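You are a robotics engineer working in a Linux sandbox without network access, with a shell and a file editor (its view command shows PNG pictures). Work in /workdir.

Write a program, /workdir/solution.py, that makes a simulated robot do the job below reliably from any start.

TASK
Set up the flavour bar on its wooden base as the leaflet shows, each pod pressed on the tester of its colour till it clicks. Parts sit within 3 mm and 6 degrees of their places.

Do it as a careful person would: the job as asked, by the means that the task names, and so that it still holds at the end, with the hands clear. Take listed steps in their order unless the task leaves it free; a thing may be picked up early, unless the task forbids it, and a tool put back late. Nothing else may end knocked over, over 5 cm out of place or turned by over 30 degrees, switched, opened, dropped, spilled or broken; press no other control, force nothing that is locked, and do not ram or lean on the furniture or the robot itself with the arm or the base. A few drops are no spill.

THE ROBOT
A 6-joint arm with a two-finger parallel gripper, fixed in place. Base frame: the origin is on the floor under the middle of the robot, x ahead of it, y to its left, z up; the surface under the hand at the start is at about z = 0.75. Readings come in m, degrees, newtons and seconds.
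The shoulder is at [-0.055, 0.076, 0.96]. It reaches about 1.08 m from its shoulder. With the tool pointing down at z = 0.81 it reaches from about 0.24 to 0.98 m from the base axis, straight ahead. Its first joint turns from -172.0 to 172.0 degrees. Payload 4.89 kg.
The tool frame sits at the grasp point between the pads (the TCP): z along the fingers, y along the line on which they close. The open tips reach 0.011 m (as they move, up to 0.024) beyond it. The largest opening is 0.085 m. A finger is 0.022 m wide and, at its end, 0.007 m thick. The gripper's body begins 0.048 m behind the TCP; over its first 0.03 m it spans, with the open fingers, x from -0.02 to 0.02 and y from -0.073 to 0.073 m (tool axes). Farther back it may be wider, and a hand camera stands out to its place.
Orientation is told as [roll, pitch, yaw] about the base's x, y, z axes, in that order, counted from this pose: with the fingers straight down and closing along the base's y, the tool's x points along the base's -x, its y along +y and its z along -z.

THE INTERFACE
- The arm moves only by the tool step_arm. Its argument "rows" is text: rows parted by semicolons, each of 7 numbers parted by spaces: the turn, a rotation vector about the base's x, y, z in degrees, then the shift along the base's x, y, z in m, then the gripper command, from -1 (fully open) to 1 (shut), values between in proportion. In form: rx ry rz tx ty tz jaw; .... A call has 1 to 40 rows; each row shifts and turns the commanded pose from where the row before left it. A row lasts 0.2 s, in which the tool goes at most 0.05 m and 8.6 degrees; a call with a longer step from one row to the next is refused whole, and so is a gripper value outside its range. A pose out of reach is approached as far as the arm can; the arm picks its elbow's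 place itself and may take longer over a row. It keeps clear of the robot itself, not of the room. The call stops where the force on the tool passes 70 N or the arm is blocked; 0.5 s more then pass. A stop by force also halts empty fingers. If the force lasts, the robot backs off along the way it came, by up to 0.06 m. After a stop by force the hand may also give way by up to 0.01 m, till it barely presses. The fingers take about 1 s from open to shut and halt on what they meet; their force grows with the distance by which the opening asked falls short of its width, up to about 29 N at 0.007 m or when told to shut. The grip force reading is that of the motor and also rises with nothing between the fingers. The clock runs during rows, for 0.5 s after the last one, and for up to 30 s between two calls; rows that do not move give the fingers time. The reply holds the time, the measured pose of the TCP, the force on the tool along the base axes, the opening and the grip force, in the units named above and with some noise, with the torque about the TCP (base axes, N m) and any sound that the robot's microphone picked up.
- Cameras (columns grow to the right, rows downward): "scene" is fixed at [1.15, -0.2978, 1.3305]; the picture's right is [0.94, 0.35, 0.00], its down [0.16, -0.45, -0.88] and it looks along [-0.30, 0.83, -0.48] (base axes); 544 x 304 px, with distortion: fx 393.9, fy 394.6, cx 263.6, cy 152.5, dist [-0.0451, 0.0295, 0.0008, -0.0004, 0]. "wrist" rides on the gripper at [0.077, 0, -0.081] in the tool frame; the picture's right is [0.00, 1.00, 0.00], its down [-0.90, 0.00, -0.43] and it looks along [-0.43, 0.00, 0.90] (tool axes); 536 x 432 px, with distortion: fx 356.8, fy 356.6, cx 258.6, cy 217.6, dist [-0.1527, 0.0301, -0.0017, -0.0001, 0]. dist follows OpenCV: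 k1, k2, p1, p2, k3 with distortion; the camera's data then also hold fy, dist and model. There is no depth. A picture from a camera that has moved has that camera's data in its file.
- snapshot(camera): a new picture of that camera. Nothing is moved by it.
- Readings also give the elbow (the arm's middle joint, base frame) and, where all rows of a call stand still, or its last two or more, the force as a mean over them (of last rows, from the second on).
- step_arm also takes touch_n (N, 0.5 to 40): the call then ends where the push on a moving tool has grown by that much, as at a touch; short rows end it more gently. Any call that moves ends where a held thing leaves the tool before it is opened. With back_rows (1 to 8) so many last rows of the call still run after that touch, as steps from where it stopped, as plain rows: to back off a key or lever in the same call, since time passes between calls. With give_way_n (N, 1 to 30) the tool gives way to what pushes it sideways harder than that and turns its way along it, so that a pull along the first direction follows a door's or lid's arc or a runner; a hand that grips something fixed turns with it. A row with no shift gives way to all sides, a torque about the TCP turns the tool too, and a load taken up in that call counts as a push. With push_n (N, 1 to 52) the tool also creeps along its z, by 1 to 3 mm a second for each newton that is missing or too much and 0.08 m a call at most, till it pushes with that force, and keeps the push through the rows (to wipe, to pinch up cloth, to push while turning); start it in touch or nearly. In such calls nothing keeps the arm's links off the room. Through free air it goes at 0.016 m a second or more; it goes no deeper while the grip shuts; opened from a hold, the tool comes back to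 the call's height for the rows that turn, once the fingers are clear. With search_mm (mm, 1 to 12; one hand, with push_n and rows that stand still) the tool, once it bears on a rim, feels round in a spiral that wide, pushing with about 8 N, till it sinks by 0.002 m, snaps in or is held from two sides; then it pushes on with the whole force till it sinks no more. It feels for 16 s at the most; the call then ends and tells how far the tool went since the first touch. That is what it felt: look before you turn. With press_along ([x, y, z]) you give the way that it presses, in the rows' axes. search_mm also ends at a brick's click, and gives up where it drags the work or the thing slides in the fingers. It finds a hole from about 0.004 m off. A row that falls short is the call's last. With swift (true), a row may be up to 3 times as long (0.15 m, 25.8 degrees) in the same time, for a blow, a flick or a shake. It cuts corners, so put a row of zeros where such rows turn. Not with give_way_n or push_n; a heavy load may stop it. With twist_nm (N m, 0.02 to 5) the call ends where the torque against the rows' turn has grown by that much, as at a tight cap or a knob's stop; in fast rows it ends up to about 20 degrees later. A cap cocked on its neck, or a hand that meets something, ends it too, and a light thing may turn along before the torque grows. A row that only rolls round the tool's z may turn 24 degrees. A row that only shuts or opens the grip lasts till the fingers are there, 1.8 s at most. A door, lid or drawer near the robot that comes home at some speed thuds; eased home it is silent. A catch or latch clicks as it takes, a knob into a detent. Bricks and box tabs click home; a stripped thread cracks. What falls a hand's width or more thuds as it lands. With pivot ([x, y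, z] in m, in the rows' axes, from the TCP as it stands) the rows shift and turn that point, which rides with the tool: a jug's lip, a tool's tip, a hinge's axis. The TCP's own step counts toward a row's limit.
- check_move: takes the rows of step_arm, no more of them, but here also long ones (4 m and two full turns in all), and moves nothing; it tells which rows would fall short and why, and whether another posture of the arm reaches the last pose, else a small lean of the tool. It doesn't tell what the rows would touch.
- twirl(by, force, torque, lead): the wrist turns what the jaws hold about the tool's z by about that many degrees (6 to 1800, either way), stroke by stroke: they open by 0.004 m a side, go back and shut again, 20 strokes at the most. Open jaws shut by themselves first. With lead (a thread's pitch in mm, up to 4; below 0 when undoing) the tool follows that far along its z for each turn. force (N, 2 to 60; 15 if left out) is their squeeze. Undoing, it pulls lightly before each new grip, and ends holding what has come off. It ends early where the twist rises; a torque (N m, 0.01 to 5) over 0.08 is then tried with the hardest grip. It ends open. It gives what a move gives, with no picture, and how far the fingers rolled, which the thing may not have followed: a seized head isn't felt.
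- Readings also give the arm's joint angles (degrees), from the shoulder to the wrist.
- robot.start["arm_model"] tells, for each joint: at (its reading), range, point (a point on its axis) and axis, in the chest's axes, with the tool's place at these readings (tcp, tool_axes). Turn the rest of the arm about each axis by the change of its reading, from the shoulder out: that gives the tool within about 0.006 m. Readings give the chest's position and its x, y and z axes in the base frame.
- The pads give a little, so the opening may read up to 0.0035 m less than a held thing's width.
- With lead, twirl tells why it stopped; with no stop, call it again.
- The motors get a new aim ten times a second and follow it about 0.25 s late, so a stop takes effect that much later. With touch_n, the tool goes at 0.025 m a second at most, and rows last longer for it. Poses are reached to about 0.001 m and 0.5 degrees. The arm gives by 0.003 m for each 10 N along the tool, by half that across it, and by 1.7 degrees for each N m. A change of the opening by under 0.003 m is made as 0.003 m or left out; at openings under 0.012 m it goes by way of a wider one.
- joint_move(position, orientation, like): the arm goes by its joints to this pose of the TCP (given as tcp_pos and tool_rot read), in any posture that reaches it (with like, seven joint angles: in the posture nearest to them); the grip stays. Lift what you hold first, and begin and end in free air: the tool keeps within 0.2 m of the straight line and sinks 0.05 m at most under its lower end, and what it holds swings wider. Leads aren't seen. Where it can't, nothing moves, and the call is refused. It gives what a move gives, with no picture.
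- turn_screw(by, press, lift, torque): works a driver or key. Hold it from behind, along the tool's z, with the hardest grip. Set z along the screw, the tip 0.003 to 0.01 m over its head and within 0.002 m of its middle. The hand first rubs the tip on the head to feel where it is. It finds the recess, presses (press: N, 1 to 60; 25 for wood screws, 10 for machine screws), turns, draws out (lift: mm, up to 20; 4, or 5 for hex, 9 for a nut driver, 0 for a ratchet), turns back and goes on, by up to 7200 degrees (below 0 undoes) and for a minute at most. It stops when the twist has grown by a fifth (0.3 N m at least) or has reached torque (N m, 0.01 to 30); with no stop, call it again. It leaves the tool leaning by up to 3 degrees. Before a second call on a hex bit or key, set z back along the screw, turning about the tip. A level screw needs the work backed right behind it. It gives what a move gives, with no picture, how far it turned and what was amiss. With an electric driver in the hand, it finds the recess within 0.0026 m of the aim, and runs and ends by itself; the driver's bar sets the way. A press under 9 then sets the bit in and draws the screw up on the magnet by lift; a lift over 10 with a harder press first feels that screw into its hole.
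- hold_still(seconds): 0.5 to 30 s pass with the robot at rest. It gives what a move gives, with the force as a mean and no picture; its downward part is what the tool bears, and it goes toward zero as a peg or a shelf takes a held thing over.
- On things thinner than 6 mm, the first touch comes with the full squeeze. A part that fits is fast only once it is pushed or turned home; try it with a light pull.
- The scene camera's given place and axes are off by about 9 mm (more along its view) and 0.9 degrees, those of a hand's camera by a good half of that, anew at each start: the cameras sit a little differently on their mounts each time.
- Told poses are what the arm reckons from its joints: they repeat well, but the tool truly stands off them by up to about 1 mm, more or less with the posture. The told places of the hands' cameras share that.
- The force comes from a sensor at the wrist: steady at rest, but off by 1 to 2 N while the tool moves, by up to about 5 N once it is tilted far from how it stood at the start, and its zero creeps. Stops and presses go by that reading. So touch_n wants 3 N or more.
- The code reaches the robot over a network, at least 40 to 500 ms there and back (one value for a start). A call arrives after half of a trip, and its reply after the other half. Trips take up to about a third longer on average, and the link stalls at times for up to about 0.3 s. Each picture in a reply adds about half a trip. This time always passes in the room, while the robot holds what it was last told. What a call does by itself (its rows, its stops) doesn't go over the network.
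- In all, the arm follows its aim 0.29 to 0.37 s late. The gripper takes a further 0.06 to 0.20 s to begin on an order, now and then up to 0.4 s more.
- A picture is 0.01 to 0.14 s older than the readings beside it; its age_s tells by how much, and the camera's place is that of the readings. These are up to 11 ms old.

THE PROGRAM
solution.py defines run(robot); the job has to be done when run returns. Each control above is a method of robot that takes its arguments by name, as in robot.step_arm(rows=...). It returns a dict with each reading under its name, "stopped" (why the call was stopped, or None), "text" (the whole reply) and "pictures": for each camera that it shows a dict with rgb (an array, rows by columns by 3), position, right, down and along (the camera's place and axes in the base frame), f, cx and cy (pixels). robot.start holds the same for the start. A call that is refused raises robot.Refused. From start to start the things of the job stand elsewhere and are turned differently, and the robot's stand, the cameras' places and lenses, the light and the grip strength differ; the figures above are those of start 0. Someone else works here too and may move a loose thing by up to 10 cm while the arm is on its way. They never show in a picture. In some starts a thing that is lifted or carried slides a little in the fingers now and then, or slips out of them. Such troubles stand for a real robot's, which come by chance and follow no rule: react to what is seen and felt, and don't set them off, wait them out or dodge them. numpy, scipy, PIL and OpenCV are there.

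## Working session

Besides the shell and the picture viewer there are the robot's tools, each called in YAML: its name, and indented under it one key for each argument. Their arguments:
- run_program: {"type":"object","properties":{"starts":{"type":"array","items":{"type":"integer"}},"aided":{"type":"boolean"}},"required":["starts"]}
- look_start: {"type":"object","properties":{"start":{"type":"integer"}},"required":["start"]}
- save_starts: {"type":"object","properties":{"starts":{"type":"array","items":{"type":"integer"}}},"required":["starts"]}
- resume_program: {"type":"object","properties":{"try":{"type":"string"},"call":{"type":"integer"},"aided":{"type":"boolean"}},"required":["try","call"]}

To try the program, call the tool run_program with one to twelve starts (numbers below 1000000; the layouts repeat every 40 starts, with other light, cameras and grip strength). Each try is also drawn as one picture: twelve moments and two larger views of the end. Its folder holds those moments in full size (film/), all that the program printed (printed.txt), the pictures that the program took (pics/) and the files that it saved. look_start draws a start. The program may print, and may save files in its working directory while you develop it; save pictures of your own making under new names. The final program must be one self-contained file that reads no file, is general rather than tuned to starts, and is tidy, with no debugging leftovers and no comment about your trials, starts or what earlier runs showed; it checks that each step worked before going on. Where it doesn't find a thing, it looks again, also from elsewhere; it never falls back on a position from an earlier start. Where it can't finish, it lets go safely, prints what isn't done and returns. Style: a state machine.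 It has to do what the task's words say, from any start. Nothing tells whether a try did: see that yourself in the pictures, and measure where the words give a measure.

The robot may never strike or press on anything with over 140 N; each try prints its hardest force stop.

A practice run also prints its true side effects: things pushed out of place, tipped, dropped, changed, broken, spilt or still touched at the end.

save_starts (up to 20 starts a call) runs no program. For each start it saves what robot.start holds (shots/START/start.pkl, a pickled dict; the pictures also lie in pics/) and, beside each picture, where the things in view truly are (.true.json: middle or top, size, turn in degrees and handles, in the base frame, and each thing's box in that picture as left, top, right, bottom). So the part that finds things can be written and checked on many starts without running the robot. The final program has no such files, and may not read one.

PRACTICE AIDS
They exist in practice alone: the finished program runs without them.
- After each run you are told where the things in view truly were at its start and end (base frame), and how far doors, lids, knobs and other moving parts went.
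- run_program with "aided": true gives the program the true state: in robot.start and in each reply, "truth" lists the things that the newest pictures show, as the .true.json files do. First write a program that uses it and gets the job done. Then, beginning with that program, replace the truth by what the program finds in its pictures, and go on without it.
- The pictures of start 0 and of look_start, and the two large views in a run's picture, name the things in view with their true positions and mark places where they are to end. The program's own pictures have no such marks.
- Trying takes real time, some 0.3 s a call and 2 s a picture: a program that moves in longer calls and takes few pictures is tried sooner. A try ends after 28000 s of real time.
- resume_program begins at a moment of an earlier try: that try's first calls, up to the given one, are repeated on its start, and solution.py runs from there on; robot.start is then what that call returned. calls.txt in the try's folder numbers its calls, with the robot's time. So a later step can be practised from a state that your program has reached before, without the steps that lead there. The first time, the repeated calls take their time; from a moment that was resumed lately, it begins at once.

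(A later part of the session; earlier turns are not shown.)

```bash
cd /workdir && cat src/p1_model.py
```

```text
"""Set up the flavour bar: plates, testers, pods, posts and header, in the leaflet's order.

The hand camera is first calibrated on the holes of the wooden base. Every thing is then
kept as a few boxes whose pose is fitted to the pictures; grasps and paths are planned
against these boxes. A state machine (Job) takes each part from look to check.
Lengths are in metres and angles in degrees; a pose is a 4 x 4 matrix.
"""
import itertools
from collections import Counter, namedtuple

import cv2
import numpy as np
from scipy.optimize import least_squares
from scipy.spatial.transform import Rotation

# ------------------------------------------------------------------ poses

UP = np.array([0.0, 0.0, 1.0])
DOWN_TOOL = np.diag([-1.0, 1.0, -1.0, 1.0])


def shift(x, y=None, z=None):
    T = np.eye(4)
    T[:3, 3] = x if y is None else (x, y, z)
    return T


def twist(v):
    """The pose made of a shift v[:3] and a rotation vector v[3:]."""
    T = shift(v[:3])
    T[:3, :3] = cv2.Rodrigues(np.radians(np.asarray(v[3:], float)))[0]
    return T


def untwist(T):
    return np.r_[T[:3, 3], Rotation.from_matrix(T[:3, :3]).as_rotvec(degrees=True)]


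def turn(axis, angle):
    axis = np.eye(3)["xyz".index(axis)] if isinstance(axis, str) else np.asarray(axis)
    return twist(np.r_[0, 0, 0, axis * angle])


def inv(T):
    U = np.eye(4)
    U[:3, :3] = T[:3, :3].T
    U[:3, 3] = -U[:3, :3] @ T[:3, 3]
    return U


def rigid(T):
    """The pose without the rounding errors that pile up in its axes."""
    U = T.copy()
    u, _, vt = np.linalg.svd(T[:3, :3])
    U[:3, :3] = u @ vt
    return U


def apply(T, points):
    return np.asarray(points) @ T[:3, :3].T + T[:3, 3]


def unit(v):
    return v / np.maximum(np.linalg.norm(v, axis=-1, keepdims=True), 1e-12)


def apart(A, B):
    """The distance and the angle between two poses."""
    v = untwist(inv(A) @ B)
    return np.linalg.norm(v[:3]), np.linalg.norm(v[3:])


def heading(direction):
    return np.degrees(np.arctan2(direction[1], direction[0]))


def tilt_of(direction):
    """The angle between a direction and straight up."""
    return np.degrees(np.arccos(np.clip(direction[2], -1, 1)))


# ------------------------------------------------------------------ the kit

TABLE_Z = 0.75
MAT = 0.003
HOLDERS = ("base", "tester rack", "plate rack")
FLAVOURS = ("tobacco", "menthol", "vanilla", "cherry")  # the leaflet's order, from the left

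Box = namedtuple("Box", "centre size look radius")
Socket = namedtuple("Socket", "kind x y z depth mouth")  # z is the height of its mouth


def box(centre, size, look, radius=0.0):
    return Box(np.array(centre) / 1000, np.array(size) / 1000, look, radius / 1000)


def sockets(kind, xs, y, depth, mouth, z=0):
    return [Socket(kind, x / 1000, y / 1000, z / 1000, depth / 1000, (mouth[0] / 1000, mouth[1] / 1000))
            for x in xs]


# The kit's sizes, in millimetres.
BASE_ROW, RACK_ROW = (-78, -26, 26, 78), (-69, -23, 23, 69)
SHAPES = {
    "base": [box((0, 0, -12), (230, 110, 24), "wood")],
    "tester rack": [box((0, -1.9, -9), (189.5, 129.6, 18), "grey")],
    "plate rack": [box((0, 4.5, -9), (189.6, 152, 18), "grey")],
    "plate": [box((0, 0, 0), (39.8, 3.7, 44), "flavour", 0.3)],
    "tester": [box((0, 0, 0), (23.8, 12.9, 78), "flavour", 2.8)],
    "pod": [box((0, 0, -1.75), (23.8, 12.8, 16.5), "flavour", 1.6),
            box((0, 0, 12), (19.8, 8.9, 11), "black", 2.8),
            box((0, 0, -13.5), (18, 7.6, 8), "black", 0.3)],
    "post": [box((0, 0, 0), (17.9, 14, 155), "metal", 0.5)],
    "header": [box((0, 0, 0), (170, 3.8, 60), "white", 0.3)],
}
SOCKETS = {
    "base": sockets("plate", BASE_ROW, -40, 12, (41.2, 5))
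    + sockets("tester", BASE_ROW, -2, 17, (25.2, 14.2))
    + sockets("post", (-88, 88), 38.2, 19, (19.2, 15.2))
    + sockets("header", (0,), 38.2, 40, (171, 5), z=136),
    "tester rack": sockets("tester", RACK_ROW, 30, 14, (25.8, 14.8))
    + sockets("pod", RACK_ROW, -37, 8, (19.6, 9.6)),
    "plate rack": sockets("plate", RACK_ROW, -51.5, 13, (41.7, 5.2))
    + sockets("post", (-45, 45), -0.3, 14, (19.9, 15.9))
    + sockets("header", (0,), 58.7, 13, (171.7, 5.2)),
    "tester": sockets("pod", (0,), 0, 8, (19, 9.3), z=39),
}


class Thing:
    """A part or a holder. Its pose is kept relative to what carries it."""

    def __init__(self, kind, flavour=None):
        self.kind, self.flavour = kind, flavour
        self.name = f"{flavour} {kind}" if flavour else kind
        self.boxes = [b._replace(look=flavour or b.look) if b.look == "flavour" else b
                      for b in SHAPES.get(kind, [])]
        self.sockets = SOCKETS.get(kind, [])
        self.size = 2 * np.max([abs(b.centre) + b.size / 2 for b in self.boxes] + [np.zeros(3)], 0)
        self.thin = 0 < self.size[1] < 0.005
        self.holder = self.socket = self.local = None

    @property
    def known(self):
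        return self.local is not None and (self.holder is None or self.holder.known)

    @property
    def pose(self):
        return self.local if self.holder is None else self.holder.pose @ self.local

    @pose.setter
    def pose(self, T):
        self.local = rigid(T if self.holder is None else inv(self.holder.pose) @ T)

    def put(self, local, holder=None, socket=None):
        self.local, self.holder, self.socket = None if local is None else rigid(local), holder, socket

    def seat(self, socket):
        """The pose, in the holder's frame, of this part when it is home in a socket."""
        return shift(socket.x, socket.y, socket.z - socket.depth + self.size[2] / 2)

    @property
    def root(self):
        return self if self.holder is None else self.holder.root

    def rides_on(self, other):
        return self is other or (self.holder is not None and self.holder.rides_on(other))

    def solids(self, T=None):
        T = self.pose if T is None else T
        return [(T @ shift(b.centre), b.size / 2) for b in self.boxes]

    def lowest(self, T=None):
        """The height of its lowest corner."""
        return min(P[2, 3] - abs(P[2, :3]) @ half for P, half in self.solids(T))


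# ------------------------------------------------------------------ the robot's body

MAX_OPENING = 0.085
PADS = shift(0, 0, 0.016)  # the point round which a held part swings
CAMERA_AT = np.array([0.077, 0.0, -0.081])
CAMERA_ALONG = unit(np.array([-0.43, 0.0, 0.903]))


def tip_reach(opening):
    """How far the fingertips stand beyond the TCP; they swing forward as they shut."""
    return np.sqrt(0.05715 ** 2 - (opening / 2 - 0.0055) ** 2) - 0.0325


def hand_solids(opening):
    """The hand as boxes in the tool frame: eight for the fingers, then the body."""
    w, e = opening / 2, tip_reach(opening)
    spans = []
    for x, y0, y1, z0, z1 in ((0.011, w, w + 0.008, e - 0.016, e),
                              (0.011, w, w + 0.013, e - 0.038, e - 0.016),
                              (0.0195, w, w + 0.028, e - 0.05, e - 0.038),
                              (0.0195, min(w, 0.012), w + 0.035, e - 0.066, e - 0.05)):
        spans += [(-x, x, y0, y1, z0, z1), (-x, x, -y1, -y0, z0, z1)]
    half_span = 0.062 + 0.012 * opening / MAX_OPENING
    spans += [(-0.02, 0.02, -half_span, half_span, -0.095, -0.042),
              (-0.039, 0.039, -0.039, 0.039, -0.15, -0.062),
              (0.03, 0.108, -0.028, 0.028, -0.125, -0.06)]
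    spans = np.array(spans).reshape(-1, 3, 2)
    return [(shift(s.mean(1)), (s[:, 1] - s[:, 0]) / 2) for s in spans]


def stack(solids):
    if not solids:
        return np.zeros((0, 4, 4)), np.zeros((0, 3))
    return np.array([s[0] for s in solids]), np.array([s[1] for s in solids])


def box_gaps(A, a_half, B, b_half, far=0.04):
    """For each box of one set, the least gap to any box of another (by separating axes)."""
    least = np.full(len(A), far)
    extent_a = np.einsum("nij,nj->ni", abs(A[:, :3, :3]), a_half)
    extent_b = np.einsum("nij,nj->ni", abs(B[:, :3, :3]), b_half)
    rough = abs(A[:, None, :3, 3] - B[None, :, :3, 3]) - extent_a[:, None] - extent_b[None]
    i, j = np.nonzero(rough.max(-1) < far)
    Ra, Rb = A[i, :3, :3].transpose(0, 2, 1), B[j, :3, :3].transpose(0, 2, 1)
    crossed = np.cross(Ra[:, :, None], Rb[:, None]).reshape(-1, 9, 3)
    axes = unit(np.concatenate([Ra, Rb, crossed], 1))
    gaps = (abs(axes @ (A[i, :3, 3] - B[j, :3, 3])[..., None])
            - abs(axes @ A[i, :3, :3]) @ a_half[i][..., None]
            - abs(axes @ B[j, :3, :3]) @ b_half[j][..., None])
    np.minimum.at(least, i, gaps[..., 0].max(1))
    return least


class Kinematics:
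    """The arm's posture for tool poses, from the link lengths in the robot's own model."""

    def __init__(self, start):
        model, chest = start["arm_model"], np.array(start["chest position"])
        points, axes = np.array(model["point"]) + chest, np.array(model["axis"])
        tcp = np.array(model["tcp"]) + chest

        def across(v, axis):
            return np.linalg.norm(np.cross(v, axis))

        self.shoulder = points[0]
        self.upper = across(points[3] - points[1], axes[1])
        self.fore = across(points[4] - points[3], axes[1])
        self.tool = abs((tcp - points[5]) @ axes[6])
        wrist = tcp - self.tool * axes[6]
        self.side = (wrist - self.shoulder) @ axes[1]
        self.link = across(wrist - points[4], axes[1])
        self.roll_limit = model["range"][6][1] - 4

    def posture(self, tools):
        """For each pose: the reach to spare, the last joint's angle and points along the arm."""
        z = tools[:, :3, 2]
        wrist = tools[:, :3, 3] - self.tool * z
        w = wrist - self.shoulder
        radius = np.maximum(np.hypot(w[:, 0], w[:, 1]), self.side + 1e-3)
        q = np.arctan2(w[:, 1], w[:, 0]) - np.arcsin(self.side / radius)
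        left = np.stack([-np.sin(q), np.cos(q), 0 * q], -1)
        across = np.cross(z, left)
        link = unit(across)
        knuckle = wrist - self.link * link
        forearm_end = knuckle - self.side * left
        span = forearm_end - self.shoulder
        d = np.linalg.norm(span, axis=1)
        sideways = (z * left).sum(1)  # the wrist folds onto itself one way, and loses a freedom the other
        spare = np.min([self.upper + self.fore - d, d - 0.25, 0.2 * (0.83 + sideways), 0.2 * (0.96 - sideways)], 0)
        x = -tools[:, :3, 0]
        roll = np.degrees(np.arctan2(-(np.cross(x, link) * z).sum(1), (x * link).sum(1)))
        along = (d ** 2 + self.upper ** 2 - self.fore ** 2) / (2 * d)
        rise = np.sqrt(np.maximum(self.upper ** 2 - along ** 2, 0))
        elbow = self.shoulder + unit(span) * along[:, None] + np.cross(unit(span), left) * rise[:, None]
        chain = [wrist + 0.08 * z, wrist + 0.04 * z, wrist, knuckle + 0.05 * link, knuckle,
                 knuckle - 0.045 * link, knuckle - 0.07 * left, forearm_end, forearm_end - 0.03 * left]
        chain += [forearm_end + (elbow - forearm_end) * k for k in np.arange(0.15, 1, 0.14)]
        radii = np.array([0.045] * 2 + [0.055] * 7 + [0.045] * 7)
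        return spare, roll, np.stack(chain, 1), radii

    def spare(self, tools):
        """The least reach to spare along a run of poses; below zero it can't be followed."""
        spare, roll, _, _ = self.posture(np.asarray(tools))
        if abs(roll).max() > self.roll_limit or abs(np.diff(roll)).max(initial=0) > 90:
            return -1.0
        return spare.min()
```

```bash
cd /workdir && cat src/p2_plan.py
```

```text
# ------------------------------------------------------------------ planning

Grasp = namedtuple("Grasp", "cost local width lean")  # local: the tool in the part's frame
Plan = namedtuple("Plan", "grasp opening goal cost")
Nudge = namedtuple("Nudge", "tool travel pressing")


class Goal(namedtuple("Goal", "holder socket local depth cost")):
    """A place for a part in the holder's frame (the room's if None), depth deep in a hole."""

    @property
    def pose(self):
        return self.local if self.holder is None else self.holder.pose @ self.local


HOVER = 0.011
STAND_OFF = 0.022
DRAG = 0.025
LEAST_OPENING = 0.0125
GRIP_DEPTH = {"plate": 0.02, "tester": 0.026, "pod": 0.0135, "post": 0.03, "header": 0.018}


def line(A, B, step=0.012):
    """Poses on the straight way from A to B, both included."""
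    d = B[:3, 3] - A[:3, 3]
    spin = untwist(B @ inv(A))[3:]
    n = int(max(1, np.ceil(np.linalg.norm(d) / step), np.ceil(np.linalg.norm(spin) / 5)))
    return [shift(A[:3, 3] + d * k / n) @ twist(np.r_[0, 0, 0, spin * k / n]) @ shift(-A[:3, 3]) @ A
            for k in range(n + 1)]


def to_coords(T):
    """A tool pose as position, tilt and yaw; the yaw is unwrapped to suit the last joint."""
    z = T[:3, 2]
    tilt = unit(np.cross(-UP, z)) * tilt_of(-z)
    level = twist(np.r_[0, 0, 0, -tilt]) @ T @ DOWN_TOOL
    ahead = np.degrees(np.arctan2(T[1, 3], T[0, 3])) - 8
    yaw = ahead + (np.degrees(np.arctan2(level[1, 0], level[0, 0])) - ahead + 180) % 360 - 180
    return np.r_[T[:3, 3], tilt[:2], yaw]


def from_coords(c):
    return twist(np.r_[c[:5], 0]) @ turn("z", c[5]) @ DOWN_TOOL


def stride(a, b, step=0.04, angle=8.0):
    """How many steps the way between two sets of coordinates takes."""
    return max(np.linalg.norm(b[:3] - a[:3]) / step,
               (np.linalg.norm(b[3:5] - a[3:5]) + abs(b[5] - a[5])) / angle)


def sweep(a, b, step=0.04, angle=8.0):
    n = int(max(1, np.ceil(stride(a, b, step, angle))))
    return [from_coords(a + (b - a) * k / n) for k in range(n + 1)]


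def upright(part, lean=(0, 0, 0)):
    """The pose of a part stood upright in its socket, or tipped within the socket's play."""
    foot = shift(0, 0, 0.006 - part.size[2] / 2)
    spot = shift((part.local @ foot)[:3, 3]) @ turn("z", heading(part.local[:3, 0]))
    return part.holder.pose @ spot @ twist(np.r_[0, 0, 0, lean]) @ inv(foot)


def leaning(part, lean):
    """The pose in which a part is taken."""
    return upright(part, lean) if any(lean) else part.pose


def lies_flat(part):
    return part.thin and abs(part.pose[2, :3]).argmax() == 1


def opening_for(width, wide=False):
    return max(width + (0.012 if wide else 0.006), LEAST_OPENING)


def floor_under(part, T):
    return min(part.lowest(T), TABLE_Z + MAT) - 0.004


def way_up(T):
    """The direction in which a part at a pose is lifted off or set in."""
    return T[:3, 2] if T[2, 2] > 0.99 else UP


def way_out(tool):
    """The direction in which the open hand comes to a part and leaves it."""
    return UP if abs(tool[2, 1]) < 0.5 else -tool[:3, 2]


def grasps(part):
    """All ways to take the part as it stands or lies."""
    R = part.pose[:3, :3]
    vertical = int(abs(R[2]).argmax())
    up = np.eye(3)[vertical] * np.sign(R[2, vertical])
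    stands, flat = vertical == 2, lies_flat(part)
    pad = np.stack(np.meshgrid(np.linspace(-0.01, 0.01, 11), np.arange(0.001, 0.037, 0.002)), -1)
    found = []
    for closing in {0, 1, 2} - {vertical}:
        width = part.size[closing]
        in_a_row = part.kind == "plate" and closing == 0 and part.socket is not None
        if width > 0.07 or in_a_row:
            continue
        lengthwise = 3 - vertical - closing
        along = np.eye(3)[lengthwise]
        face = part.boxes[-1] if closing == 2 else part.boxes[0]
        length, height = face.size[lengthwise], face.size[vertical]
        room = length / 2 - (0.008 if stands else 0.005 if flat else 0.001)
        offsets = np.linspace(-room, room, 15 if length > 0.1 else 9 if part.socket else 5) if room > 0.005 else [0.0]
        full = GRIP_DEPTH[part.kind] if stands else min(0.02, (height + part.size[vertical]) / 2 - 0.001)
        if flat:
            depths = [0.001]
        else:
            depths = [full] if part.socket else [full, full - 0.002, 0.6 * full]
        thin_side = closing == 1 and part.kind in ("tester", "pod", "post")
        leans = (0, -2, 2, -3, 3) + (-4, 4) * (part.kind == "header") if part.socket and closing == 1 else (0,)
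        for depth, pitch, offset in itertools.product(depths, range(-70, 71, 5 if length > 0.1 else 10), offsets):
            pitch = pitch + (0 if stands or abs(pitch) < 25 else 5 * np.sign(pitch))
            s, c = np.sin(np.radians(pitch)), np.cos(np.radians(pitch))
            z = s * along - c * up
            sink = depth - 0.011 * abs(s) * (not stands or part.kind == "pod")
            bite = min(sink, height / 2) if not stands else sink / 2
            lead = np.clip(0.022 * s, -0.0075, 0.0075) if flat else min(bite * s / c, 0.012 * s, key=abs)
            tip = face.centre + up * (height / 2 - sink) + along * (offset + lead)
            tip[closing] = 0.0
            points = tip + pad[..., :1] * (c * along + s * up) - pad[..., 1:] * z - face.centre
            area = ((abs(points @ along) < length / 2) & (abs(points @ up) < height / 2)).sum() * 4.0
            most = min(length, 0.022) * min(full, height) * 1e6
            if area < 0.3 * most and not flat:
                continue
            for side, lean in itertools.product((1, -1), leans):
                y = np.eye(3)[closing] * side
                G = shift(tip - z * tip_reach(width))
                G[:3, :3] = np.c_[np.cross(y, z), y, z]
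                cost = (12 * abs(offset) + 1.5 * max(0, 1 - area / most) + 0.1 * lean ** 2 + 4 * (1 - depth / depths[0])
                        + 1.0 * thin_side + 0.5 * (closing == 2))
                found.append(Grasp(cost, G, width, tuple(along * lean)))
    return found


def wander(a, b, free):
    """A winding route between two sets of coordinates, grown in free steps from either end, or None."""
    random = np.random.default_rng(0)
    trees = [[a]], [[b]]
    for k in range(500):
        own, other = trees[k % 2], trees[1 - k % 2]
        aim = a + (b - a) * random.random(6)
        aim = aim * np.r_[1, 1, 1, [random.random()] * 2, 1] + random.normal((0, 0, 0.08, 0, 0, 0), (0.1, 0.1, 0.1, 15, 15, 35))
        route = min(own, key=lambda r: stride(r[-1], aim))
        step = route[-1] + (aim - route[-1]) * min(1.0, random.uniform(0.5, 3) / stride(route[-1], aim))
        if free(route[-1], step):
            own.append(route + [step])
            back = min(other, key=lambda r: stride(r[-1], step))
            if free(step, back[-1]):
                whole = own[-1] + back[::-1]
                route = [0]
                while route[-1] < len(whole) - 1:
                    i = route[-1]
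                    route.append(next(j for j in range(len(whole) - 1, i, -1) if j == i + 1 or free(whole[i], whole[j])))
                return [whole[i] for i in route][::-1 if k % 2 else 1]
    return None


class Planner:
    """Chooses grasps, views and paths that the arm can reach and that touch nothing."""

    def __init__(self, kinematics, things):
        self.kin, self.things = kinematics, things

    def obstacles(self, without=()):
        return stack([s for t in self.things if t.known and not any(t.rides_on(w) for w in without)
                      for s in t.solids()])

    def gaps(self, tools, opening, obstacles, load=(), floor=TABLE_Z + MAT):
        """The clearance of hand, load and arm at each of the tool poses; the fingertips may go down to floor."""
        tools = np.asarray(tools)
        local, half = stack(hand_solids(opening) + list(load))
        boxes = tools[:, None] @ local
        low = boxes[..., 2, 3] - (abs(boxes[..., 2, :3]) * half).sum(-1) - TABLE_Z - MAT
        low[:, 8:11] -= 0.02
        low[:, :4] += TABLE_Z + MAT - floor
        near = box_gaps(boxes.reshape(-1, 4, 4), np.tile(half, (len(tools), 1)), *obstacles).reshape(low.shape)
        _, _, chain, radii = self.kin.posture(tools)
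        B, b_half = obstacles
        inside = (chain[:, :, None, None] - B[:, None, :3, 3]) @ B[:, :3, :3]
        distance = np.linalg.norm(np.maximum(abs(inside[..., 0, :]) - b_half, 0), axis=-1).min(-1, initial=1.0)
        return np.c_[low, near, np.minimum(distance, chain[..., 2] - TABLE_Z - 0.05) - radii].min(1)

    def gap(self, tools, opening, obstacles, load=(), floor=TABLE_Z + MAT):
        return self.gaps(tools, opening, obstacles, load, floor).min()

    def path(self, start, goal, opening, held=None, slack=0.0):
        """Legs (runs of poses) from start to goal, or None. The held part may hang off by slack."""
        obstacles = self.obstacles([held] if held else [])
        load = [(T, half + (slack, 0, slack)) for T, half in held.solids(held.local)] if held else ()
        a, b = to_coords(start), to_coords(goal)
        ends = [self.gap([T], opening, obstacles, load) for T in (start, goal)]
        if ends[1] < -0.001:
            return None
        reach = min(self.kin.spare([start]), self.kin.spare([goal]), 0.003) - 0.0005
        tried = {}

        def free(p, q, wanted=0.02):
            key = (p.tobytes(), q.tobytes(), wanted)
            if key not in tried:
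                tools = np.array(sweep(p, q, 0.012, 4))
                need = np.full(len(tools), wanted)
                for end, room in zip((start, goal), ends):
                    away = np.linalg.norm(tools[:, :3, 3] - end[:3, 3], axis=1)
                    need = np.minimum(need, room - 0.002 + 12.5 * wanted * np.maximum(away - 0.04, 0))
                levels = np.floor(need / 0.003).astype(int)
                tried[key] = self.kin.spare(tools) > reach and all(
                    self.gap(tools[levels == k], opening, obstacles, load) > need[levels == k].min()
                    for k in np.unique(levels))
            return tried[key]

        def vias(c):
            inward = -unit(np.r_[c[:2] - self.kin.shoulder[:2], 0])
            moves = [UP * rise + inward * back
                     for rise in (0.02, 0.05, 0.09, 0.14, 0.2) for back in (0, 0.03, 0.08, 0.16)]
            moves += [inward * back + np.cross(UP, inward) * aside + UP * rise
                      for back in (0.08, 0.2) for aside in (-0.08, 0, 0.08) for rise in (0, 0.03, 0.1)]
            return [c] + [c + np.r_[m, 0, 0, 0] for m in moves]

        def length(route):
            return sum(stride(p, q) + 2 * (p is not q) for p, q in zip(route, route[1:]))

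        if not free(a, b):
            firsts = [p for p in vias(a) if p is a or free(a, p)]
            lasts = [q for q in vias(b) if q is b or free(q, b)]
            routes = sorted(([a, p, q, b] for p in firsts for q in lasts), key=length)
            route = next((r for r in routes[:150] + routes[150::12] if free(r[1], r[2])), None)
            route = route or wander(a, b, lambda p, q: free(p, q, 0.012))
        else:
            route = [a, b]
        return route and [sweep(p, q) for p, q in zip(route, route[1:]) if p is not q]

    def views(self, target, distance, opening, held, yaws, pitches):
        """Tool poses, in order of merit, from which the hand camera sees a point."""
        obstacles = self.obstacles([held] if held else [])
        load = held.solids(held.local) if held else ()
        ahead = np.degrees(np.arctan2(target[1], target[0]))
        for more, pitch, yaw in itertools.product((0, 0.04, 0.08, 0.14), pitches, yaws):
            T = turn("z", ahead + yaw) @ turn("y", pitch) @ DOWN_TOOL
            ray = unit(CAMERA_ALONG + (0.12, 0, 0))
            T[:3, 3] = target - T[:3, :3] @ (CAMERA_AT + ray * (distance + more))
            if self.kin.spare([T]) > 0.01 and self.gap([T], opening, obstacles, load) > 0.025:
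                yield T

    def stand_off(self, part, T, tool, opening):
        """How far the open hand must back away to be well clear of the part at pose T."""
        local, half = stack(hand_solids(opening)[:2])
        out = way_out(tool)
        tips = tool @ local
        nearest = (tips[:, :3, 3] @ out - (abs(out @ tips[:, :3, :3]) * half).sum(-1)).min()
        return T[:3, 3] @ out + abs(out @ T[:3, :3]) @ part.size / 2 - nearest + STAND_OFF

    def handling(self, part, T, grasp, opening, depth, obstacles):
        """The clearance and the spare reach of the hand at a part, down to it and up from it."""
        tool = T @ grasp.local
        out = way_out(tool)
        away = shift(out * self.stand_off(part, T, tool, opening)) @ tool
        lifted = shift(way_up(T) * (depth + HOVER + 0.004)) @ tool
        spare = self.kin.spare([tool, away, lifted])
        if spare < 0.001:
            return -1.0, spare
        floor = floor_under(part, T)
        run = line(tool, away)
        palm, palm_half = stack(hand_solids(opening)[6:])
        return min(self.gap(run, opening, obstacles, floor=floor),
                   self.gap(line(tool, lifted), grasp.width, obstacles, floor=floor),
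                   box_gaps(tool @ palm[2:], palm_half[2:], *stack(part.solids(T))).min()), spare

    def plan(self, part, goals, barred=()):
        """The best grasp with which the part can be taken and set at one of the goals."""
        obstacles = self.obstacles([part])
        depth = part.socket.depth if part.socket else 0.0
        usable = [g for g in grasps(part)
                  if not any(np.less(apart(g.local, b.local), (0.006, 15)).all() for b in barred)]
        if not usable or not goals:
            return None
        leans = {lean: leaning(part, lean) for lean in {g.lean for g in usable}}
        local = np.array([g.local for g in usable])

        def posture_cost(tools):
            spare, roll, _, _ = self.kin.posture(tools)
            tilt = np.degrees(np.arccos(np.clip(-tools[:, 2, 2], -1, 1)))
            cost = (tilt / 45) ** 2 + 0.01 * tilt + 0.3 * (roll / 150) ** 4
            return np.where((spare < 0.001) | (abs(roll) > self.kin.roll_limit - 4) | (tilt > 95), np.inf, cost)

        def blocked(tools, chosen, T):
            """A quick test of many grasps at once."""
            result, widths = ~chosen, np.array([g.width for g in usable])
            for width in set(widths[chosen]):
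                k = chosen & (widths == width)
                result[k] = self.gaps(tools[k], opening_for(width), obstacles, floor=floor_under(part, T)) < 0.001
            return result

        tools = np.array([leans[g.lean] for g in usable]) @ local
        taking = [g.cost for g in usable] + posture_cost(tools)
        taking[blocked(tools, np.isfinite(taking), part.pose)] = np.inf
        costs = np.array([taking + posture_cost(goal.pose @ local) + goal.cost for goal in goals])
        best, best_cost, picks, shut, tested = None, np.inf, {}, {}, Counter()
        for j, k in zip(*np.unravel_index(np.argsort(costs, axis=None), costs.shape)):
            if costs[j, k] >= best_cost:
                break
            grasp, goal = usable[k], goals[j]
            tested[j] += 1
            if tested[j] == 4:
                shut[j] = blocked(goal.pose @ local, costs[j] < best_cost, goal.pose)
            if j in shut and shut[j][k]:
                continue
            for wide in (True, False):
                opening = opening_for(grasp.width, wide)
                if (k, wide) not in picks:
                    picks[k, wide] = self.handling(part, leans[grasp.lean], grasp, opening, depth, obstacles)
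                gap, spare = picks[k, wide]
                if gap > 0.001:
                    gap, spare = np.minimum((gap, spare), self.handling(
                        part, goal.pose, grasp, opening, goal.depth, obstacles))
                cost = costs[j, k] + 0.4 * (not wide) + 400 * max(0, 0.005 - gap) + 200 * max(0, 0.01 - spare)
                if gap > 0.001 and cost < best_cost:
                    best, best_cost = Plan(grasp, opening, goal, cost), cost
        return best

    def pushing(self, part, spot, axis, travel):
        """A pose of the shut fingertips on a spot of the part, free to go on by travel."""
        obstacles = self.obstacles([part])
        inward = unit(np.r_[spot[:2] - self.kin.shoulder[:2], 0])
        upright = turn(unit(np.cross(UP, axis)), tilt_of(axis))
        own_yaw = np.degrees(np.arctan2(part.pose[1, 0], part.pose[0, 0]))
        ahead = np.degrees(np.arctan2(spot[1], spot[0]))
        yaws = sorted(own_yaw + np.arange(0, 360, 45), key=lambda a: (a - own_yaw) % 90 * 9 + abs((a - ahead + 180) % 360 - 180))
        for tilt, yaw in itertools.product((0, 4, 8, 15), yaws):
            T = shift(spot) @ turn(np.cross(inward, UP), tilt) @ upright @ turn("z", yaw) @ DOWN_TOOL
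            T = T @ shift(0, 0, -tip_reach(0))
            run = line(shift(axis * STAND_OFF / 2) @ T, T) + line(T, shift(travel) @ T)
            if self.kin.spare(run) > 0.004 and self.gap(run, 0.0, obstacles, floor=TABLE_Z - MAT) > 0.002:
                return T
        return None

    def drags(self, part):
        """Level shifts that take a loose part away from its neighbours, the best first."""
        obstacles = self.obstacles([part])

        def room(move):
            return box_gaps(*stack(part.solids(shift(move + UP * MAT) @ part.pose)), *obstacles).min()

        moves = [apply(turn("z", a), (DRAG, 0, 0)) for a in range(0, 360, 15)]
        free = [m for m in moves if min(room(m * k) for k in (0.15, 0.3, 0.6)) > room(0 * m) - 0.0005]
        return sorted(free, key=lambda m: -room(m))

    def nudges(self, part):
        """Ways to shift a loose part with the shut fingertips: pressing on its top, and pushing from behind."""
        body, half = part.solids()[0]
        middle, upward, longest = body[:3, 3], abs(body[2, :3]).argmax(), half.argmax()
        top = middle + body[:3, upward] * np.sign(body[2, upward]) * half[upward]
        tall = abs(body[2, :3]) @ half * 2
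        from_above, from_behind = [], []
        for move in self.drags(part):
            way = unit(move)
            if upward != 2 and half[upward] < 0.015:
                ahead = 0.6 * half[longest] * body[:3, longest] * np.sign(way @ body[:3, longest])
                tools = (self.pushing(part, spot, UP, move) for spot in (top, top + ahead))
                from_above += [Nudge(tool, move, True) for tool in tools if tool is not None][:1]
            if tall > 0.008:
                behind = middle - way * ((half / (abs(way @ body[:3, :3]) + 1e-9)).min() + 0.018)
                behind[2] = part.lowest() + max(0.005, 0.3 * tall)
                tool = self.pushing(part, behind, UP, move + way * 0.008)
                from_behind += [Nudge(tool, move + way * 0.008, False)] * (tool is not None)
        return [ways for ways in (from_above, from_behind) if ways]
```

```bash
cd /workdir && cat src/p3a_vision.py
```

```text
# ------------------------------------------------------------------ vision

HUES = {"menthol": (210, 0.72), "cherry": (14, 0.8), "vanilla": (-80, 0.75),
        "tobacco": (-38, 0.33), "wood": (-54, 0.3)}  # direction and length of the chroma
GROOVES = [(x, 0.0, 0.0775, 0.007, 0.005) for x in (-0.0055, 0.0055)]
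MARKS = {"plate": (1, 0.009), "tester": (1, 0.006), "post": (0, 0.058), "header": (1, -0.0235)}  # face, height

Edges = namedtuple("Edges", "points outward along looks weights")
Fit = namedtuple("Fit", "pose score count")


def ramp(x, low, high):
    return np.clip((x - low) / (high - low), 0, 1)


def chroma(rgb):
    logs = np.log(np.maximum(rgb, 0) + 0.05)
    return logs[..., 0] - logs[..., 1], logs[..., 2] - logs[..., 1]


def likeness(rgb, look):
    """How much colours look like a material, from 0 to 1. The table top is (1, 1, 1)."""
    u, v = chroma(rgb)
    light = rgb.mean(-1)
    if look == "flavour":
        return np.max([likeness(rgb, f) for f in FLAVOURS], 0)
    if look in HUES:
        hue, length = HUES[look]
        off = abs((np.degrees(np.arctan2(v, u)) - hue + 180) % 360 - 180)
        return ramp(np.hypot(u, v), 0.3 * length, length) * ramp(off, 38, 16)
    if look == "black":
        return ramp(rgb.max(-1), 0.55, 0.28)
    neutral = ramp(np.hypot(u, v), 0.4, 0.2)
    if look in ("grey", "metal"):  # metal may mirror the lamps
        return neutral * np.maximum(ramp(light, 0.95, 0.72), 0.6 * (look == "metal")) * ramp(light, 0.1, 0.22)
    return neutral * ramp(light, 0.35, 0.7)


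def contrast(a, b):
    """How much two colours differ, in all and in tint alone, and how bright they are."""
    scale = np.maximum(a, b).max(-1) + 0.1
    tint = np.hypot(*np.subtract(chroma(a), chroma(b)))
    return np.hypot(np.linalg.norm(a - b, axis=-1) / scale, 0.7 * tint), tint, scale


class Lens:
    """What stays the same from picture to picture: the camera's mount and its white."""

    def __init__(self):
        self.mount = np.zeros(6)
        self.white = None


class View:
    """One picture, with its camera and the hand as it stood."""

    def __init__(self, picture, lens, tool, opening):
        self.lens, self.tool, self.opening = lens, tool, opening
        axes = np.array([picture[k] for k in ("right", "down", "along", "position")], float)
        self.told = rigid(np.vstack([axes.T, (0, 0, 0, 1)]))
        self.focal = np.array([picture["f"], picture.get("fy", picture["f"])])
        self.centre = np.array([picture["cx"], picture["cy"]])
        self.distortion = np.array(picture.get("dist", np.zeros(5)), float)
        raw = np.asarray(picture["rgb"], np.float32)
        self.shape = np.array(raw.shape[1::-1])
        pixels = raw[::4, ::4].reshape(-1, 3) + 1
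        light = pixels.mean(1)
        bright = pixels[(light >= np.median(light)) & (pixels.max(1) < 254)]
        if lens.white is None:
            lens.white = np.median(bright / bright.mean(1, keepdims=True), 0)
        neutral = np.hypot(*chroma(pixels / lens.white / 150)) < 0.25
        level = np.percentile(light[neutral] if neutral.any() else light, 75)
        self.rgb = (raw / (lens.white * level)).astype(np.float32)
        grain = np.sqrt(abs(cv2.cornerMinEigenVal(np.log(self.rgb.mean(-1) + 0.05), 5)))
        self.grain = cv2.GaussianBlur(grain, (0, 0), 1)
        self.smooth = ramp(cv2.erode(self.grain, np.ones((11, 11))), 0.05, 0.025)  # not amid the mat's weave

    @property
    def pose(self):
        return self.told @ twist(self.lens.mount)

    def project(self, points, camera=None):
        q = apply(inv(self.pose if camera is None else camera), points)
        xy = np.clip(q[..., :2] / np.maximum(q[..., 2:], 1e-3), -1.3, 1.3)
        x, y = xy[..., 0], xy[..., 1]
        k1, k2, p1, p2, k3 = self.distortion
        r2 = x * x + y * y
        radial = 1 + r2 * (k1 + r2 * (k2 + r2 * k3))
        bent = np.stack([x * radial + 2 * p1 * x * y + p2 * (r2 + 2 * x * x),
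                         y * radial + 2 * p2 * x * y + p1 * (r2 + 2 * y * y)], -1)
        return bent * self.focal + self.centre

    def within(self, pixels, border=4):
        return ((pixels > border) & (pixels < self.shape - 1 - border)).all(-1)

    def sample(self, pixels, image=None):
        pixels = pixels.astype(np.float32)
        return cv2.remap(self.rgb if image is None else image, pixels[..., 0], pixels[..., 1],
                         cv2.INTER_CUBIC, borderMode=cv2.BORDER_REPLICATE)

    def hand(self, grown=0.0012):
        """The fingers' boxes, a little larger than they are except between the pads."""
        return [(self.tool @ shift(0, np.sign(T[1, 3]) * grown, 0) @ T, half + grown)
                for T, half in hand_solids(self.opening)[:8]]

    def hidden(self, points, solids):
        """Which of the points lie behind one of the boxes."""
        T, half = stack(solids)
        if not len(T):
            return np.zeros(len(points), bool)
        start = np.einsum("pmi,mij->pmj", points[:, None] - T[:, :3, 3], T[:, :3, :3])
        ray = np.einsum("pi,mij->pmj", self.pose[:3, 3] - points, T[:, :3, :3]) + 1e-12
        a, b = (-half - start) / ray, (half - start) / ray
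        enter, leave = np.minimum(a, b).max(-1), np.maximum(a, b).min(-1)
        return ((enter < leave) & (leave > 0) & (enter < 1)).any(1)

    def cover(self, solids):
        """The pixels that the boxes take up."""
        mask = np.zeros(self.shape[::-1], np.uint8)
        grid = np.array(list(itertools.product(np.linspace(-1, 1, 3), repeat=3)))
        for T, half in solids:
            points = apply(T, grid * half)
            if apply(inv(self.pose), points)[:, 2].min() > 0.01:
                cv2.fillConvexPoly(mask, cv2.convexHull(np.rint(self.project(points)).astype(np.int32)), 1)
        return mask

    def ground(self, xs, ys, z, blind=None):
        """The picture laid out on a level plane, and where that is truly seen."""
        gx, gy = np.meshgrid(xs, ys)
        pixels = self.project(np.stack([gx, gy, np.full_like(gx, z)], -1))
        blind = self.cover(self.hand()) if blind is None else blind
        return self.sample(pixels), self.within(pixels, 1) & (self.sample(pixels, blind) == 0)


def outline(thing, things, eye, spacing):
    """Points on the thing's outline and on the rims of its open holes, in its own frame."""
    rows = []

    def add(middle, length, out, along, look, weight):
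        n = int(np.clip(length / spacing, 1, 24))
        rows.extend((middle + ((k + 0.5) / n - 0.5) * length * along, out, along, look, weight * max(1, 4 / n))
                    for k in range(n))

    axes = np.eye(3)
    edge_on = thing.thin and thing.root.kind == "hand"  # then only its corners tell how it is held
    for b in thing.boxes:
        inner = b.size / 2 - b.radius
        for k, s, t in itertools.product(range(3), (-1, 1), (-1, 1)):
            i, j = (k + 1) % 3, (k + 2) % 3
            corner = b.centre + s * inner[i] * axes[i] + t * inner[j] * axes[j]
            to_eye = eye - corner
            facing = np.array([s * to_eye[i], t * to_eye[j]]) / np.linalg.norm(to_eye)
            length = max(2 * inner[k] - 0.0015, 0.001)
            out = unit(np.cross(axes[k], to_eye))
            out = out * np.sign(out @ (s * axes[i] + t * axes[j]))
            if facing.prod() < 0:
                vague = (thing.kind in HOLDERS and corner[2] < b.centre[2]) or (edge_on and k != 1)
                add(corner + b.radius * out, length, out, axes[k], b.look, 0.3 if vague else 1.0)
            elif facing.min() > 0.15 and (b.size[k] < 0.005 or (b.look == "metal" and thing.holder is None)):
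                add(corner, length, out, axes[k], "crease", 0.7)
    taken = [t.socket for t in things if t.holder is thing]
    holes = [(s.x, s.y, s.z) + s.mouth for s in thing.sockets
             if s not in taken and (s.z == 0 or s.kind == "pod")]
    for x, y, z, *size in holes + (GROOVES if thing.kind == "post" else []):
        for k, s in itertools.product((0, 1), (-1, 1)):
            rim = np.array([x, y, z]) + s * size[1 - k] / 2 * axes[1 - k]
            if eye[2] - z > 0.25 * np.linalg.norm(eye - rim):
                near = (eye - rim)[1 - k] * s > 0
                weight = (1.0 if near else 0.6) * min(1.0, max(size[k] / spacing, 2) / 4)
                add(rim, size[k] - 0.002, s * axes[1 - k], axes[k], "hole", weight)
    return rows


def edges_of(view, thing, things):
    """The visible edge points of a thing and of all that rides on it, in the thing's frame."""
    eye = view.pose[:3, 3]
    present = [t for t in things if t.known]
    parts = [[] for _ in Edges._fields]
    for member in (t for t in present if t.rides_on(thing)):
        T = member.pose
        rows = outline(member, present, apply(inv(T), eye), 0.005 if member.kind in HOLDERS else 0.0025)
        if not rows:
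            continue
        points, outward, along, looks, weights = (np.array(c) for c in zip(*rows))
        world = apply(T, points)
        beside = world + 0.001 * outward @ T[:3, :3].T
        others = [(P, half - 0.0003) for t in present if t is not member for P, half in t.solids()]
        own = [(P, half - 0.6 * b.radius - 0.0003) for (P, half), b in zip(member.solids(), member.boxes)]
        seen = (view.within(view.project(world)) & ~view.hidden(world, others + own)
                & ~view.hidden(beside, view.hand() + others))
        rel = inv(thing.pose) @ T
        columns = (apply(rel, points), outward @ rel[:3, :3].T, along @ rel[:3, :3].T, looks,
                   weights * (1.0 if member is thing else 0.5))
        for part, column in zip(parts, columns):
            part.append(column[seen])
    return Edges(*(np.concatenate(p) for p in parts)) if parts[0] else None


class Profiles:
    """The picture across each predicted edge point: how edge-like it is at each offset."""

    STEP = 0.5

    def __init__(self, view, edges, T, reach):
        self.view, self.edges = view, edges
        world = apply(T, edges.points)
        self.pixels = view.project(world)
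        tangent = unit(view.project(world + 1e-3 * edges.along @ T[:3, :3].T) - self.pixels)
        self.normals = np.c_[-tangent[:, 1], tangent[:, 0]]
        out = view.project(world + 1e-3 * edges.outward @ T[:3, :3].T) - self.pixels
        self.normals *= np.where((out * self.normals).sum(1) < 0, -1, 1)[:, None]
        steps = np.arange(-np.ceil(reach) - 2.5, np.ceil(reach) + 2.6, self.STEP)
        spots = self.pixels[:, None] + self.normals[:, None] * steps[:, None]
        colours = np.maximum(sum(view.sample(spots + k * tangent[:, None]) for k in (-1, 0, 1)) / 3, 0)
        inner = (colours[:, :-10] + colours[:, 1:-9] + colours[:, 2:-8] + colours[:, 3:-7]) / 4
        outer = (colours[:, 10:] + colours[:, 9:-1] + colours[:, 8:-2] + colours[:, 7:-3]) / 4
        self.offsets = steps[5:-5]
        step, tint, scale = contrast(inner, outer)
        self.response = np.zeros_like(step)
        self.blends = np.zeros(len(step))  # how much the thing's own colour goes on beyond the edge
        for look in set(edges.looks):
            k = edges.looks == look
            strength, fitting = step[k], 1.0
            if look == "hole":
                strength = np.maximum((outer[k] - inner[k]).sum(-1), 0) / 1.7 / scale[k]
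            elif look == "crease":
                fitting = ramp(tint[k], 0.8, 0.4)
            else:
                within, beyond = likeness(inner[k], look), likeness(outer[k], look)
                fitting = (0.08 + 0.92 * within) * (1 - 0.4 * beyond)
                if look in ("metal", "white"):
                    fitting *= 0.15 + 0.85 * np.clip(view.sample(spots[k, 5:-5], view.smooth), 0, 1)
                if look in ("grey", "metal", "white"):
                    self.blends[k] = np.minimum(within, beyond)[:, len(self.offsets) // 2]
            self.response[k] = fitting * strength ** 2 / (strength ** 2 + 0.18 ** 2) * (0.8 + 0.2 * strength)
        self.slack = np.maximum(1.0, 0.0005 * view.focal[0] / np.linalg.norm(world - view.pose[:3, 3], axis=1))
        # Lenses blur in linear light, so that is where the true edge is steepest.
        linear = colours ** 2.2
        self.slope = np.linalg.norm((linear[:, 6:-4] - linear[:, 4:-6]) / (linear.mean(1, keepdims=True) + 0.02), axis=-1)

    def misfit(self, T, spots, camera=None):
        pixels = self.view.project(apply(T, self.edges.points), camera)
        return ((pixels - spots) * self.normals).sum(1)

    def locate(self, width):
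        """The best edge near each point: its pixel, and how much to trust it."""
        rows = np.arange(len(self.pixels))
        peak = (self.response * np.exp(-0.5 * (self.offsets / width) ** 2)).argmax(1)
        index = np.arange(len(self.offsets))
        near = abs(index - peak[:, None]) <= 3
        j = np.clip((self.slope * near).argmax(1), 1, len(index) - 2)
        a, b, c = (self.slope[rows, j + k] for k in (-1, 0, 1))
        summit = (b >= a) & (b >= c)
        offset = self.offsets[j] + summit * self.STEP * (a - c) / (2 * (a - 2 * b + c) - 1e-9)
        return self.pixels + self.normals * offset[:, None], self.response[rows, peak] * summit, offset


def fit(views, thing, things, spread, frame=None):
    """Fit a thing's pose to pictures. spread is how far off it may be, along and about frame's axes."""
    start, kept = thing.pose, thing.local
    frame = start if frame is None else frame
    spread = np.array(spread, float)
    random = np.random.default_rng(0)

    def posed(x):
        return frame @ twist(x * spread) @ inv(frame) @ start

    def profiles(x, reach):
        thing.pose = T = posed(x)
        found = [(v, edges_of(v, thing, things)) for v in views]
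        thing.local = kept
        found = [Profiles(v, e, T, reach) for v, e in found if e is not None and len(e.points)]
        slopes = [np.stack([p.misfit(posed(x + 0.01 * d), p.pixels) / 0.01 for d in np.eye(6)], 1)
                  for p in found]
        return found, np.concatenate(slopes + [np.zeros((0, 6))])

    x = np.zeros(6)
    found, J = profiles(x, 1)
    if len(J) < 8:
        return Fit(start, 0.0, len(J))
    scatter = np.percentile(np.linalg.norm(J, axis=1), 90)
    for share in [s for s in (1.0, 0.35, 0.12) if s * scatter > 0.7]:
        found, J = profiles(x, min(3 * share * scatter, 45) + 2)
        if len(J) < 8:
            break
        response = np.concatenate([p.response * p.edges.weights[:, None] for p in found]).astype(np.float32)
        blur = max(1.0, 0.35 * share * scatter)
        response = cv2.dilate(response, np.ones((1, 2 * int(blur) + 1), np.uint8))
        response = cv2.GaussianBlur(response, (0, 1), blur)
        steps = np.r_[np.zeros((1, 6)), random.normal(size=(2500, 6)) * share * 1.2]
        for narrow in (0.3, 0.1, None):
            index = np.rint(steps @ J.T / Profiles.STEP).astype(int) + response.shape[1] // 2
            scores = response[np.arange(len(J)), np.clip(index, 0, response.shape[1] - 1)].mean(1)
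            steps = steps[np.argsort(-scores + 0.004 * ((x + steps) ** 2).sum(1))[:10]]
            if narrow:
                steps = np.r_[steps, np.repeat(steps, 80, 0) + random.normal(size=(800, 6)) * share * narrow]
        x = x + steps[0]
    for width in (2.0, 1.3, 1.0):
        found, J = profiles(x, 2 * width + 1)
        if len(J) < 8:
            return Fit(start, 0.0, len(J))
        trust, offset = (np.concatenate(c) for c in zip(*(p.locate(width)[1:] for p in found)))
        weights = np.concatenate([p.edges.weights for p in found])
        step = np.zeros(6)
        for _ in range(8):
            w = weights * trust / (1 + ((offset - J @ step) / (0.6 * width)) ** 2) ** 2
            information = J.T @ (J * w[:, None]) + np.eye(6)
            step = np.linalg.solve(information, J.T @ (w * offset) - x)
        x = x + step
    slack, blends = (np.concatenate(c) for c in zip(*((p.slack, p.blends) for p in found)))
    agrees = ramp(trust, 0.07, 0.27) * ramp(abs(offset - J @ step) / slack, 1.6, 0.8)
    return Fit(posed(x), float(agrees @ weights / ((1 - 0.5 * blends * (1 - agrees)) @ weights)), len(J))


def colour_match(view, thing, things):
    """How well the thing's visible faces show their colours, from 0 to 1."""
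    solids = [(P, half - 0.0003) for t in things if t.known for P, half in t.solids()] + view.hand()
    shown, seen = Counter(), Counter()
    for b in thing.boxes:
        eye = apply(inv(thing.pose), view.pose[:3, 3]) - b.centre
        points, weights = [], []
        for k, u, v in itertools.product(range(3), np.linspace(-0.85, 0.85, 7), np.linspace(-0.7, 0.7, 5)):
            points.append(b.centre + np.roll([np.sign(eye[k]), u, v], k) * b.size / 2)
            weights.append(b.size.prod() * max(0.0, abs(eye[k]) / b.size[k] - 0.5))
        world = apply(thing.pose, points)
        pixels = view.project(world)
        visible = np.array(weights) * (view.within(pixels) & ~view.hidden(world, solids))
        shown[b.look] += likeness(view.sample(pixels[None])[0], b.look) @ visible
        seen[b.look] += visible.sum() + 0.1 * sum(weights)
    own, *others = (float(shown[look] / seen[look]) for look in seen)
    return own * min([1.0] + [0.4 + match for match in others])


def spill(view, thing):
    """How much of the thing's colour shows just outside its outline, from 0 to 1."""
    inside = view.cover(thing.solids())
    ring = cv2.dilate(inside, np.ones((13, 13))) > cv2.dilate(inside, np.ones((4, 4)))
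    return float(likeness(view.rgb[ring], thing.boxes[0].look).mean()) if ring.any() else 0.0


def end_doubt(view, part, T):
    """For a flat part seen edge on: 0 if its rim runs evenly up to its outer corner and ends there, else up to 2."""
    corners = view.project(apply(T, np.array(list(itertools.product((-1, 1), (0,), (-1, 1)))) * part.size / 2))
    end, inner = corners[corners[:, 1].argsort()[:2]]
    if not view.within(end, 8):
        return 0.0
    steps = np.arange(-4, np.clip(0.6 * np.linalg.norm(inner - end), 4, 40), 2)[:, None]
    colours = np.maximum(view.sample(end + steps * unit(inner - end) + [[(k, 0)] for k in (-1, 0, 1)]).mean(0), 0)
    jumps = contrast(colours[:-2], colours[2:])[0]
    return float(ramp(jumps[1], 0.15, 0.05) + ramp(jumps[3:].max(initial=0), 0.12, 0.25))


def calibrate(views, poses, base, things):
    """Find the camera's mount and the base's pose from views in which the base was fitted."""
    lens = views[0].lens
    cameras = [v.pose for v in views]
    for width in (1.5, 1.0):
        sightings = []
        for view, T in zip(views, poses):
            base.pose = T
            p = Profiles(view, edges_of(view, base, things), T, 4)
            spots, trust, _ = p.locate(width)
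            sightings.append((p, spots, np.sqrt(trust * p.edges.weights)))
        start = base.pose
        scale = np.array([0.004] * 3 + [0.6] * 3 + [0.02] * 3 + [3.0] * 3)

        def residuals(x):
            T = start @ twist(x[6:] * scale[6:])
            mount = twist(x[:6] * scale[:6])
            rows = [p.misfit(T, spots, p.view.told @ mount) * w for p, spots, w in sightings]
            return np.concatenate(rows + [x, [(T[2, 3] - TABLE_Z - 0.0255) / 0.002]])

        x = least_squares(residuals, np.r_[lens.mount / scale[:6], np.zeros(6)]).x
        x = least_squares(residuals, x, loss="soft_l1", f_scale=0.4).x
        lens.mount, base.pose = x[:6] * scale[:6], start @ twist(x[6:] * scale[6:])
        poses = [v.pose @ inv(camera) @ T for v, camera, T in zip(views, cameras, poses)]
        cameras = [v.pose for v in views]
    return poses


def template(holder, things, rest):
    """Where, seen from above, which material should and should not be: rows of (points, look, weight)."""
    top = holder.boxes[0]
    grid = np.array(list(itertools.product(np.linspace(-1, 1, 10), np.linspace(-1, 1, 10), [0])))
    border = grid[abs(grid).max(1) == 1]
    rows = [(grid * 0.4 * top.size + top.centre * (1, 1, 0), top.look, 1.0),
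            (border * (top.size / 2 + 0.012) + top.centre * (1, 1, 0), top.look, -0.7)]
    riders = [t for t in things if t is not holder and t.known and t.rides_on(holder)]
    coloured = [t for t in riders if t.boxes[0].look in FLAVOURS + ("flavour",)]
    for t in coloured:
        points = [(x * t.size[0], 0, z * t.size[2]) for x in (-0.3, 0, 0.3) for z in (0, 0.2, 0.4)]
        rows.append((apply(inv(holder.pose) @ t.pose, points), t.boxes[0].look, 1.5 / max(len(coloured), 3)))
    empty = [s for s in holder.sockets if s.z == 0 and s not in [t.socket for t in riders]]
    for s in empty:
        rows.append(([(s.x + x * s.mouth[0], s.y, 0) for x in (-0.3, 0, 0.3)], "hole", 1.2 / max(len(empty), 6)))
    return [(apply(rest, points), look, weight) for points, look, weight in rows]


def candidates(view, holder, things, rest, centre, radius, count=3):
    """The likeliest poses of the base or a rack near a point; rest is its pose at the origin, unturned."""
    cell = 0.003
    rows = template(holder, things, rest)
    pad = int(max(np.linalg.norm(p[:, :2], axis=1).max() for p, _, _ in rows) / cell) + 2
    n = 2 * int(radius / cell) + 1
    ticks = (np.arange(n + 2 * pad) - pad - n // 2) * cell
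    blind = view.cover(view.hand() + [s for t in things if t.known and not t.rides_on(holder) for s in t.solids()])
    planes, maps = {}, {}

    def layer(look, level):
        if level not in planes:
            planes[level] = view.ground(centre[0] + ticks, centre[1] + ticks, level * 0.004, blind)
        if (look, level) not in maps:
            rgb, seen = planes[level]
            if look == "hole":
                light = rgb.mean(-1)
                value = ramp(light / (cv2.morphologyEx(light, cv2.MORPH_CLOSE, np.ones((9, 9))) + 0.02), 0.85, 0.5)
            else:
                value = likeness(rgb, look)
            maps[look, level] = cv2.GaussianBlur(np.where(seen, value, 0.25).astype(np.float32), (0, 0), 0.8)
        return maps[look, level]

    best, best_yaw = np.full((n, n), -9.0, np.float32), np.zeros((n, n))
    for yaw in range(0, 360, 4):
        total = np.zeros((n, n), np.float32)
        for points, look, weight in rows:
            for x, y, z in apply(turn("z", yaw), points):
                i, j = pad + int(round(y / cell)), pad + int(round(x / cell))
                total += np.float32(weight / len(points)) * layer(look, int(round(z / 0.004)))[i:i + n, j:j + n]
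        best_yaw[total > best] = yaw
        best = np.maximum(best, total)
    found = []
    for _ in range(count):
        i, j = np.unravel_index(best.argmax(), best.shape)
        T = shift(centre[0] + ticks[pad + j], centre[1] + ticks[pad + i], 0) @ turn("z", best_yaw[i, j]) @ rest
        found.append((float(best[i, j]), T))
        cv2.circle(best, (int(j), int(i)), int(0.02 / cell), -9.0, -1)
    return found


def bare_spot(view, things, centre):
    """The point of plain table top near a point that has most room round it, and that room."""
    cell = 0.002
    ticks = np.arange(-100, 101) * cell
    blind = view.cover(view.hand(0.004) + [s for t in things if t.known for s in t.solids()])
    rgb, seen = view.ground(centre[0] + ticks, centre[1] + ticks, TABLE_Z, blind)
    rgb = cv2.GaussianBlur(np.maximum(rgb, 0), (0, 0), 0.8)
    relief = cv2.morphologyEx(np.log(rgb.mean(-1) + 0.05), cv2.MORPH_GRADIENT, np.ones((3, 3)))
    plain = np.pad(seen & (likeness(rgb, "white") > 0.2) & (relief < 0.09), 1)
    room = cv2.distanceTransform(plain.astype(np.uint8), cv2.DIST_L2, 5)[1:-1, 1:-1] * cell
    i, j = np.unravel_index((np.minimum(room, 0.1) - 0.1 * np.hypot(ticks, ticks[:, None])).argmax(), room.shape)
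    return np.array([centre[0] + ticks[j], centre[1] + ticks[i], TABLE_Z]), float(room[i, j])
```

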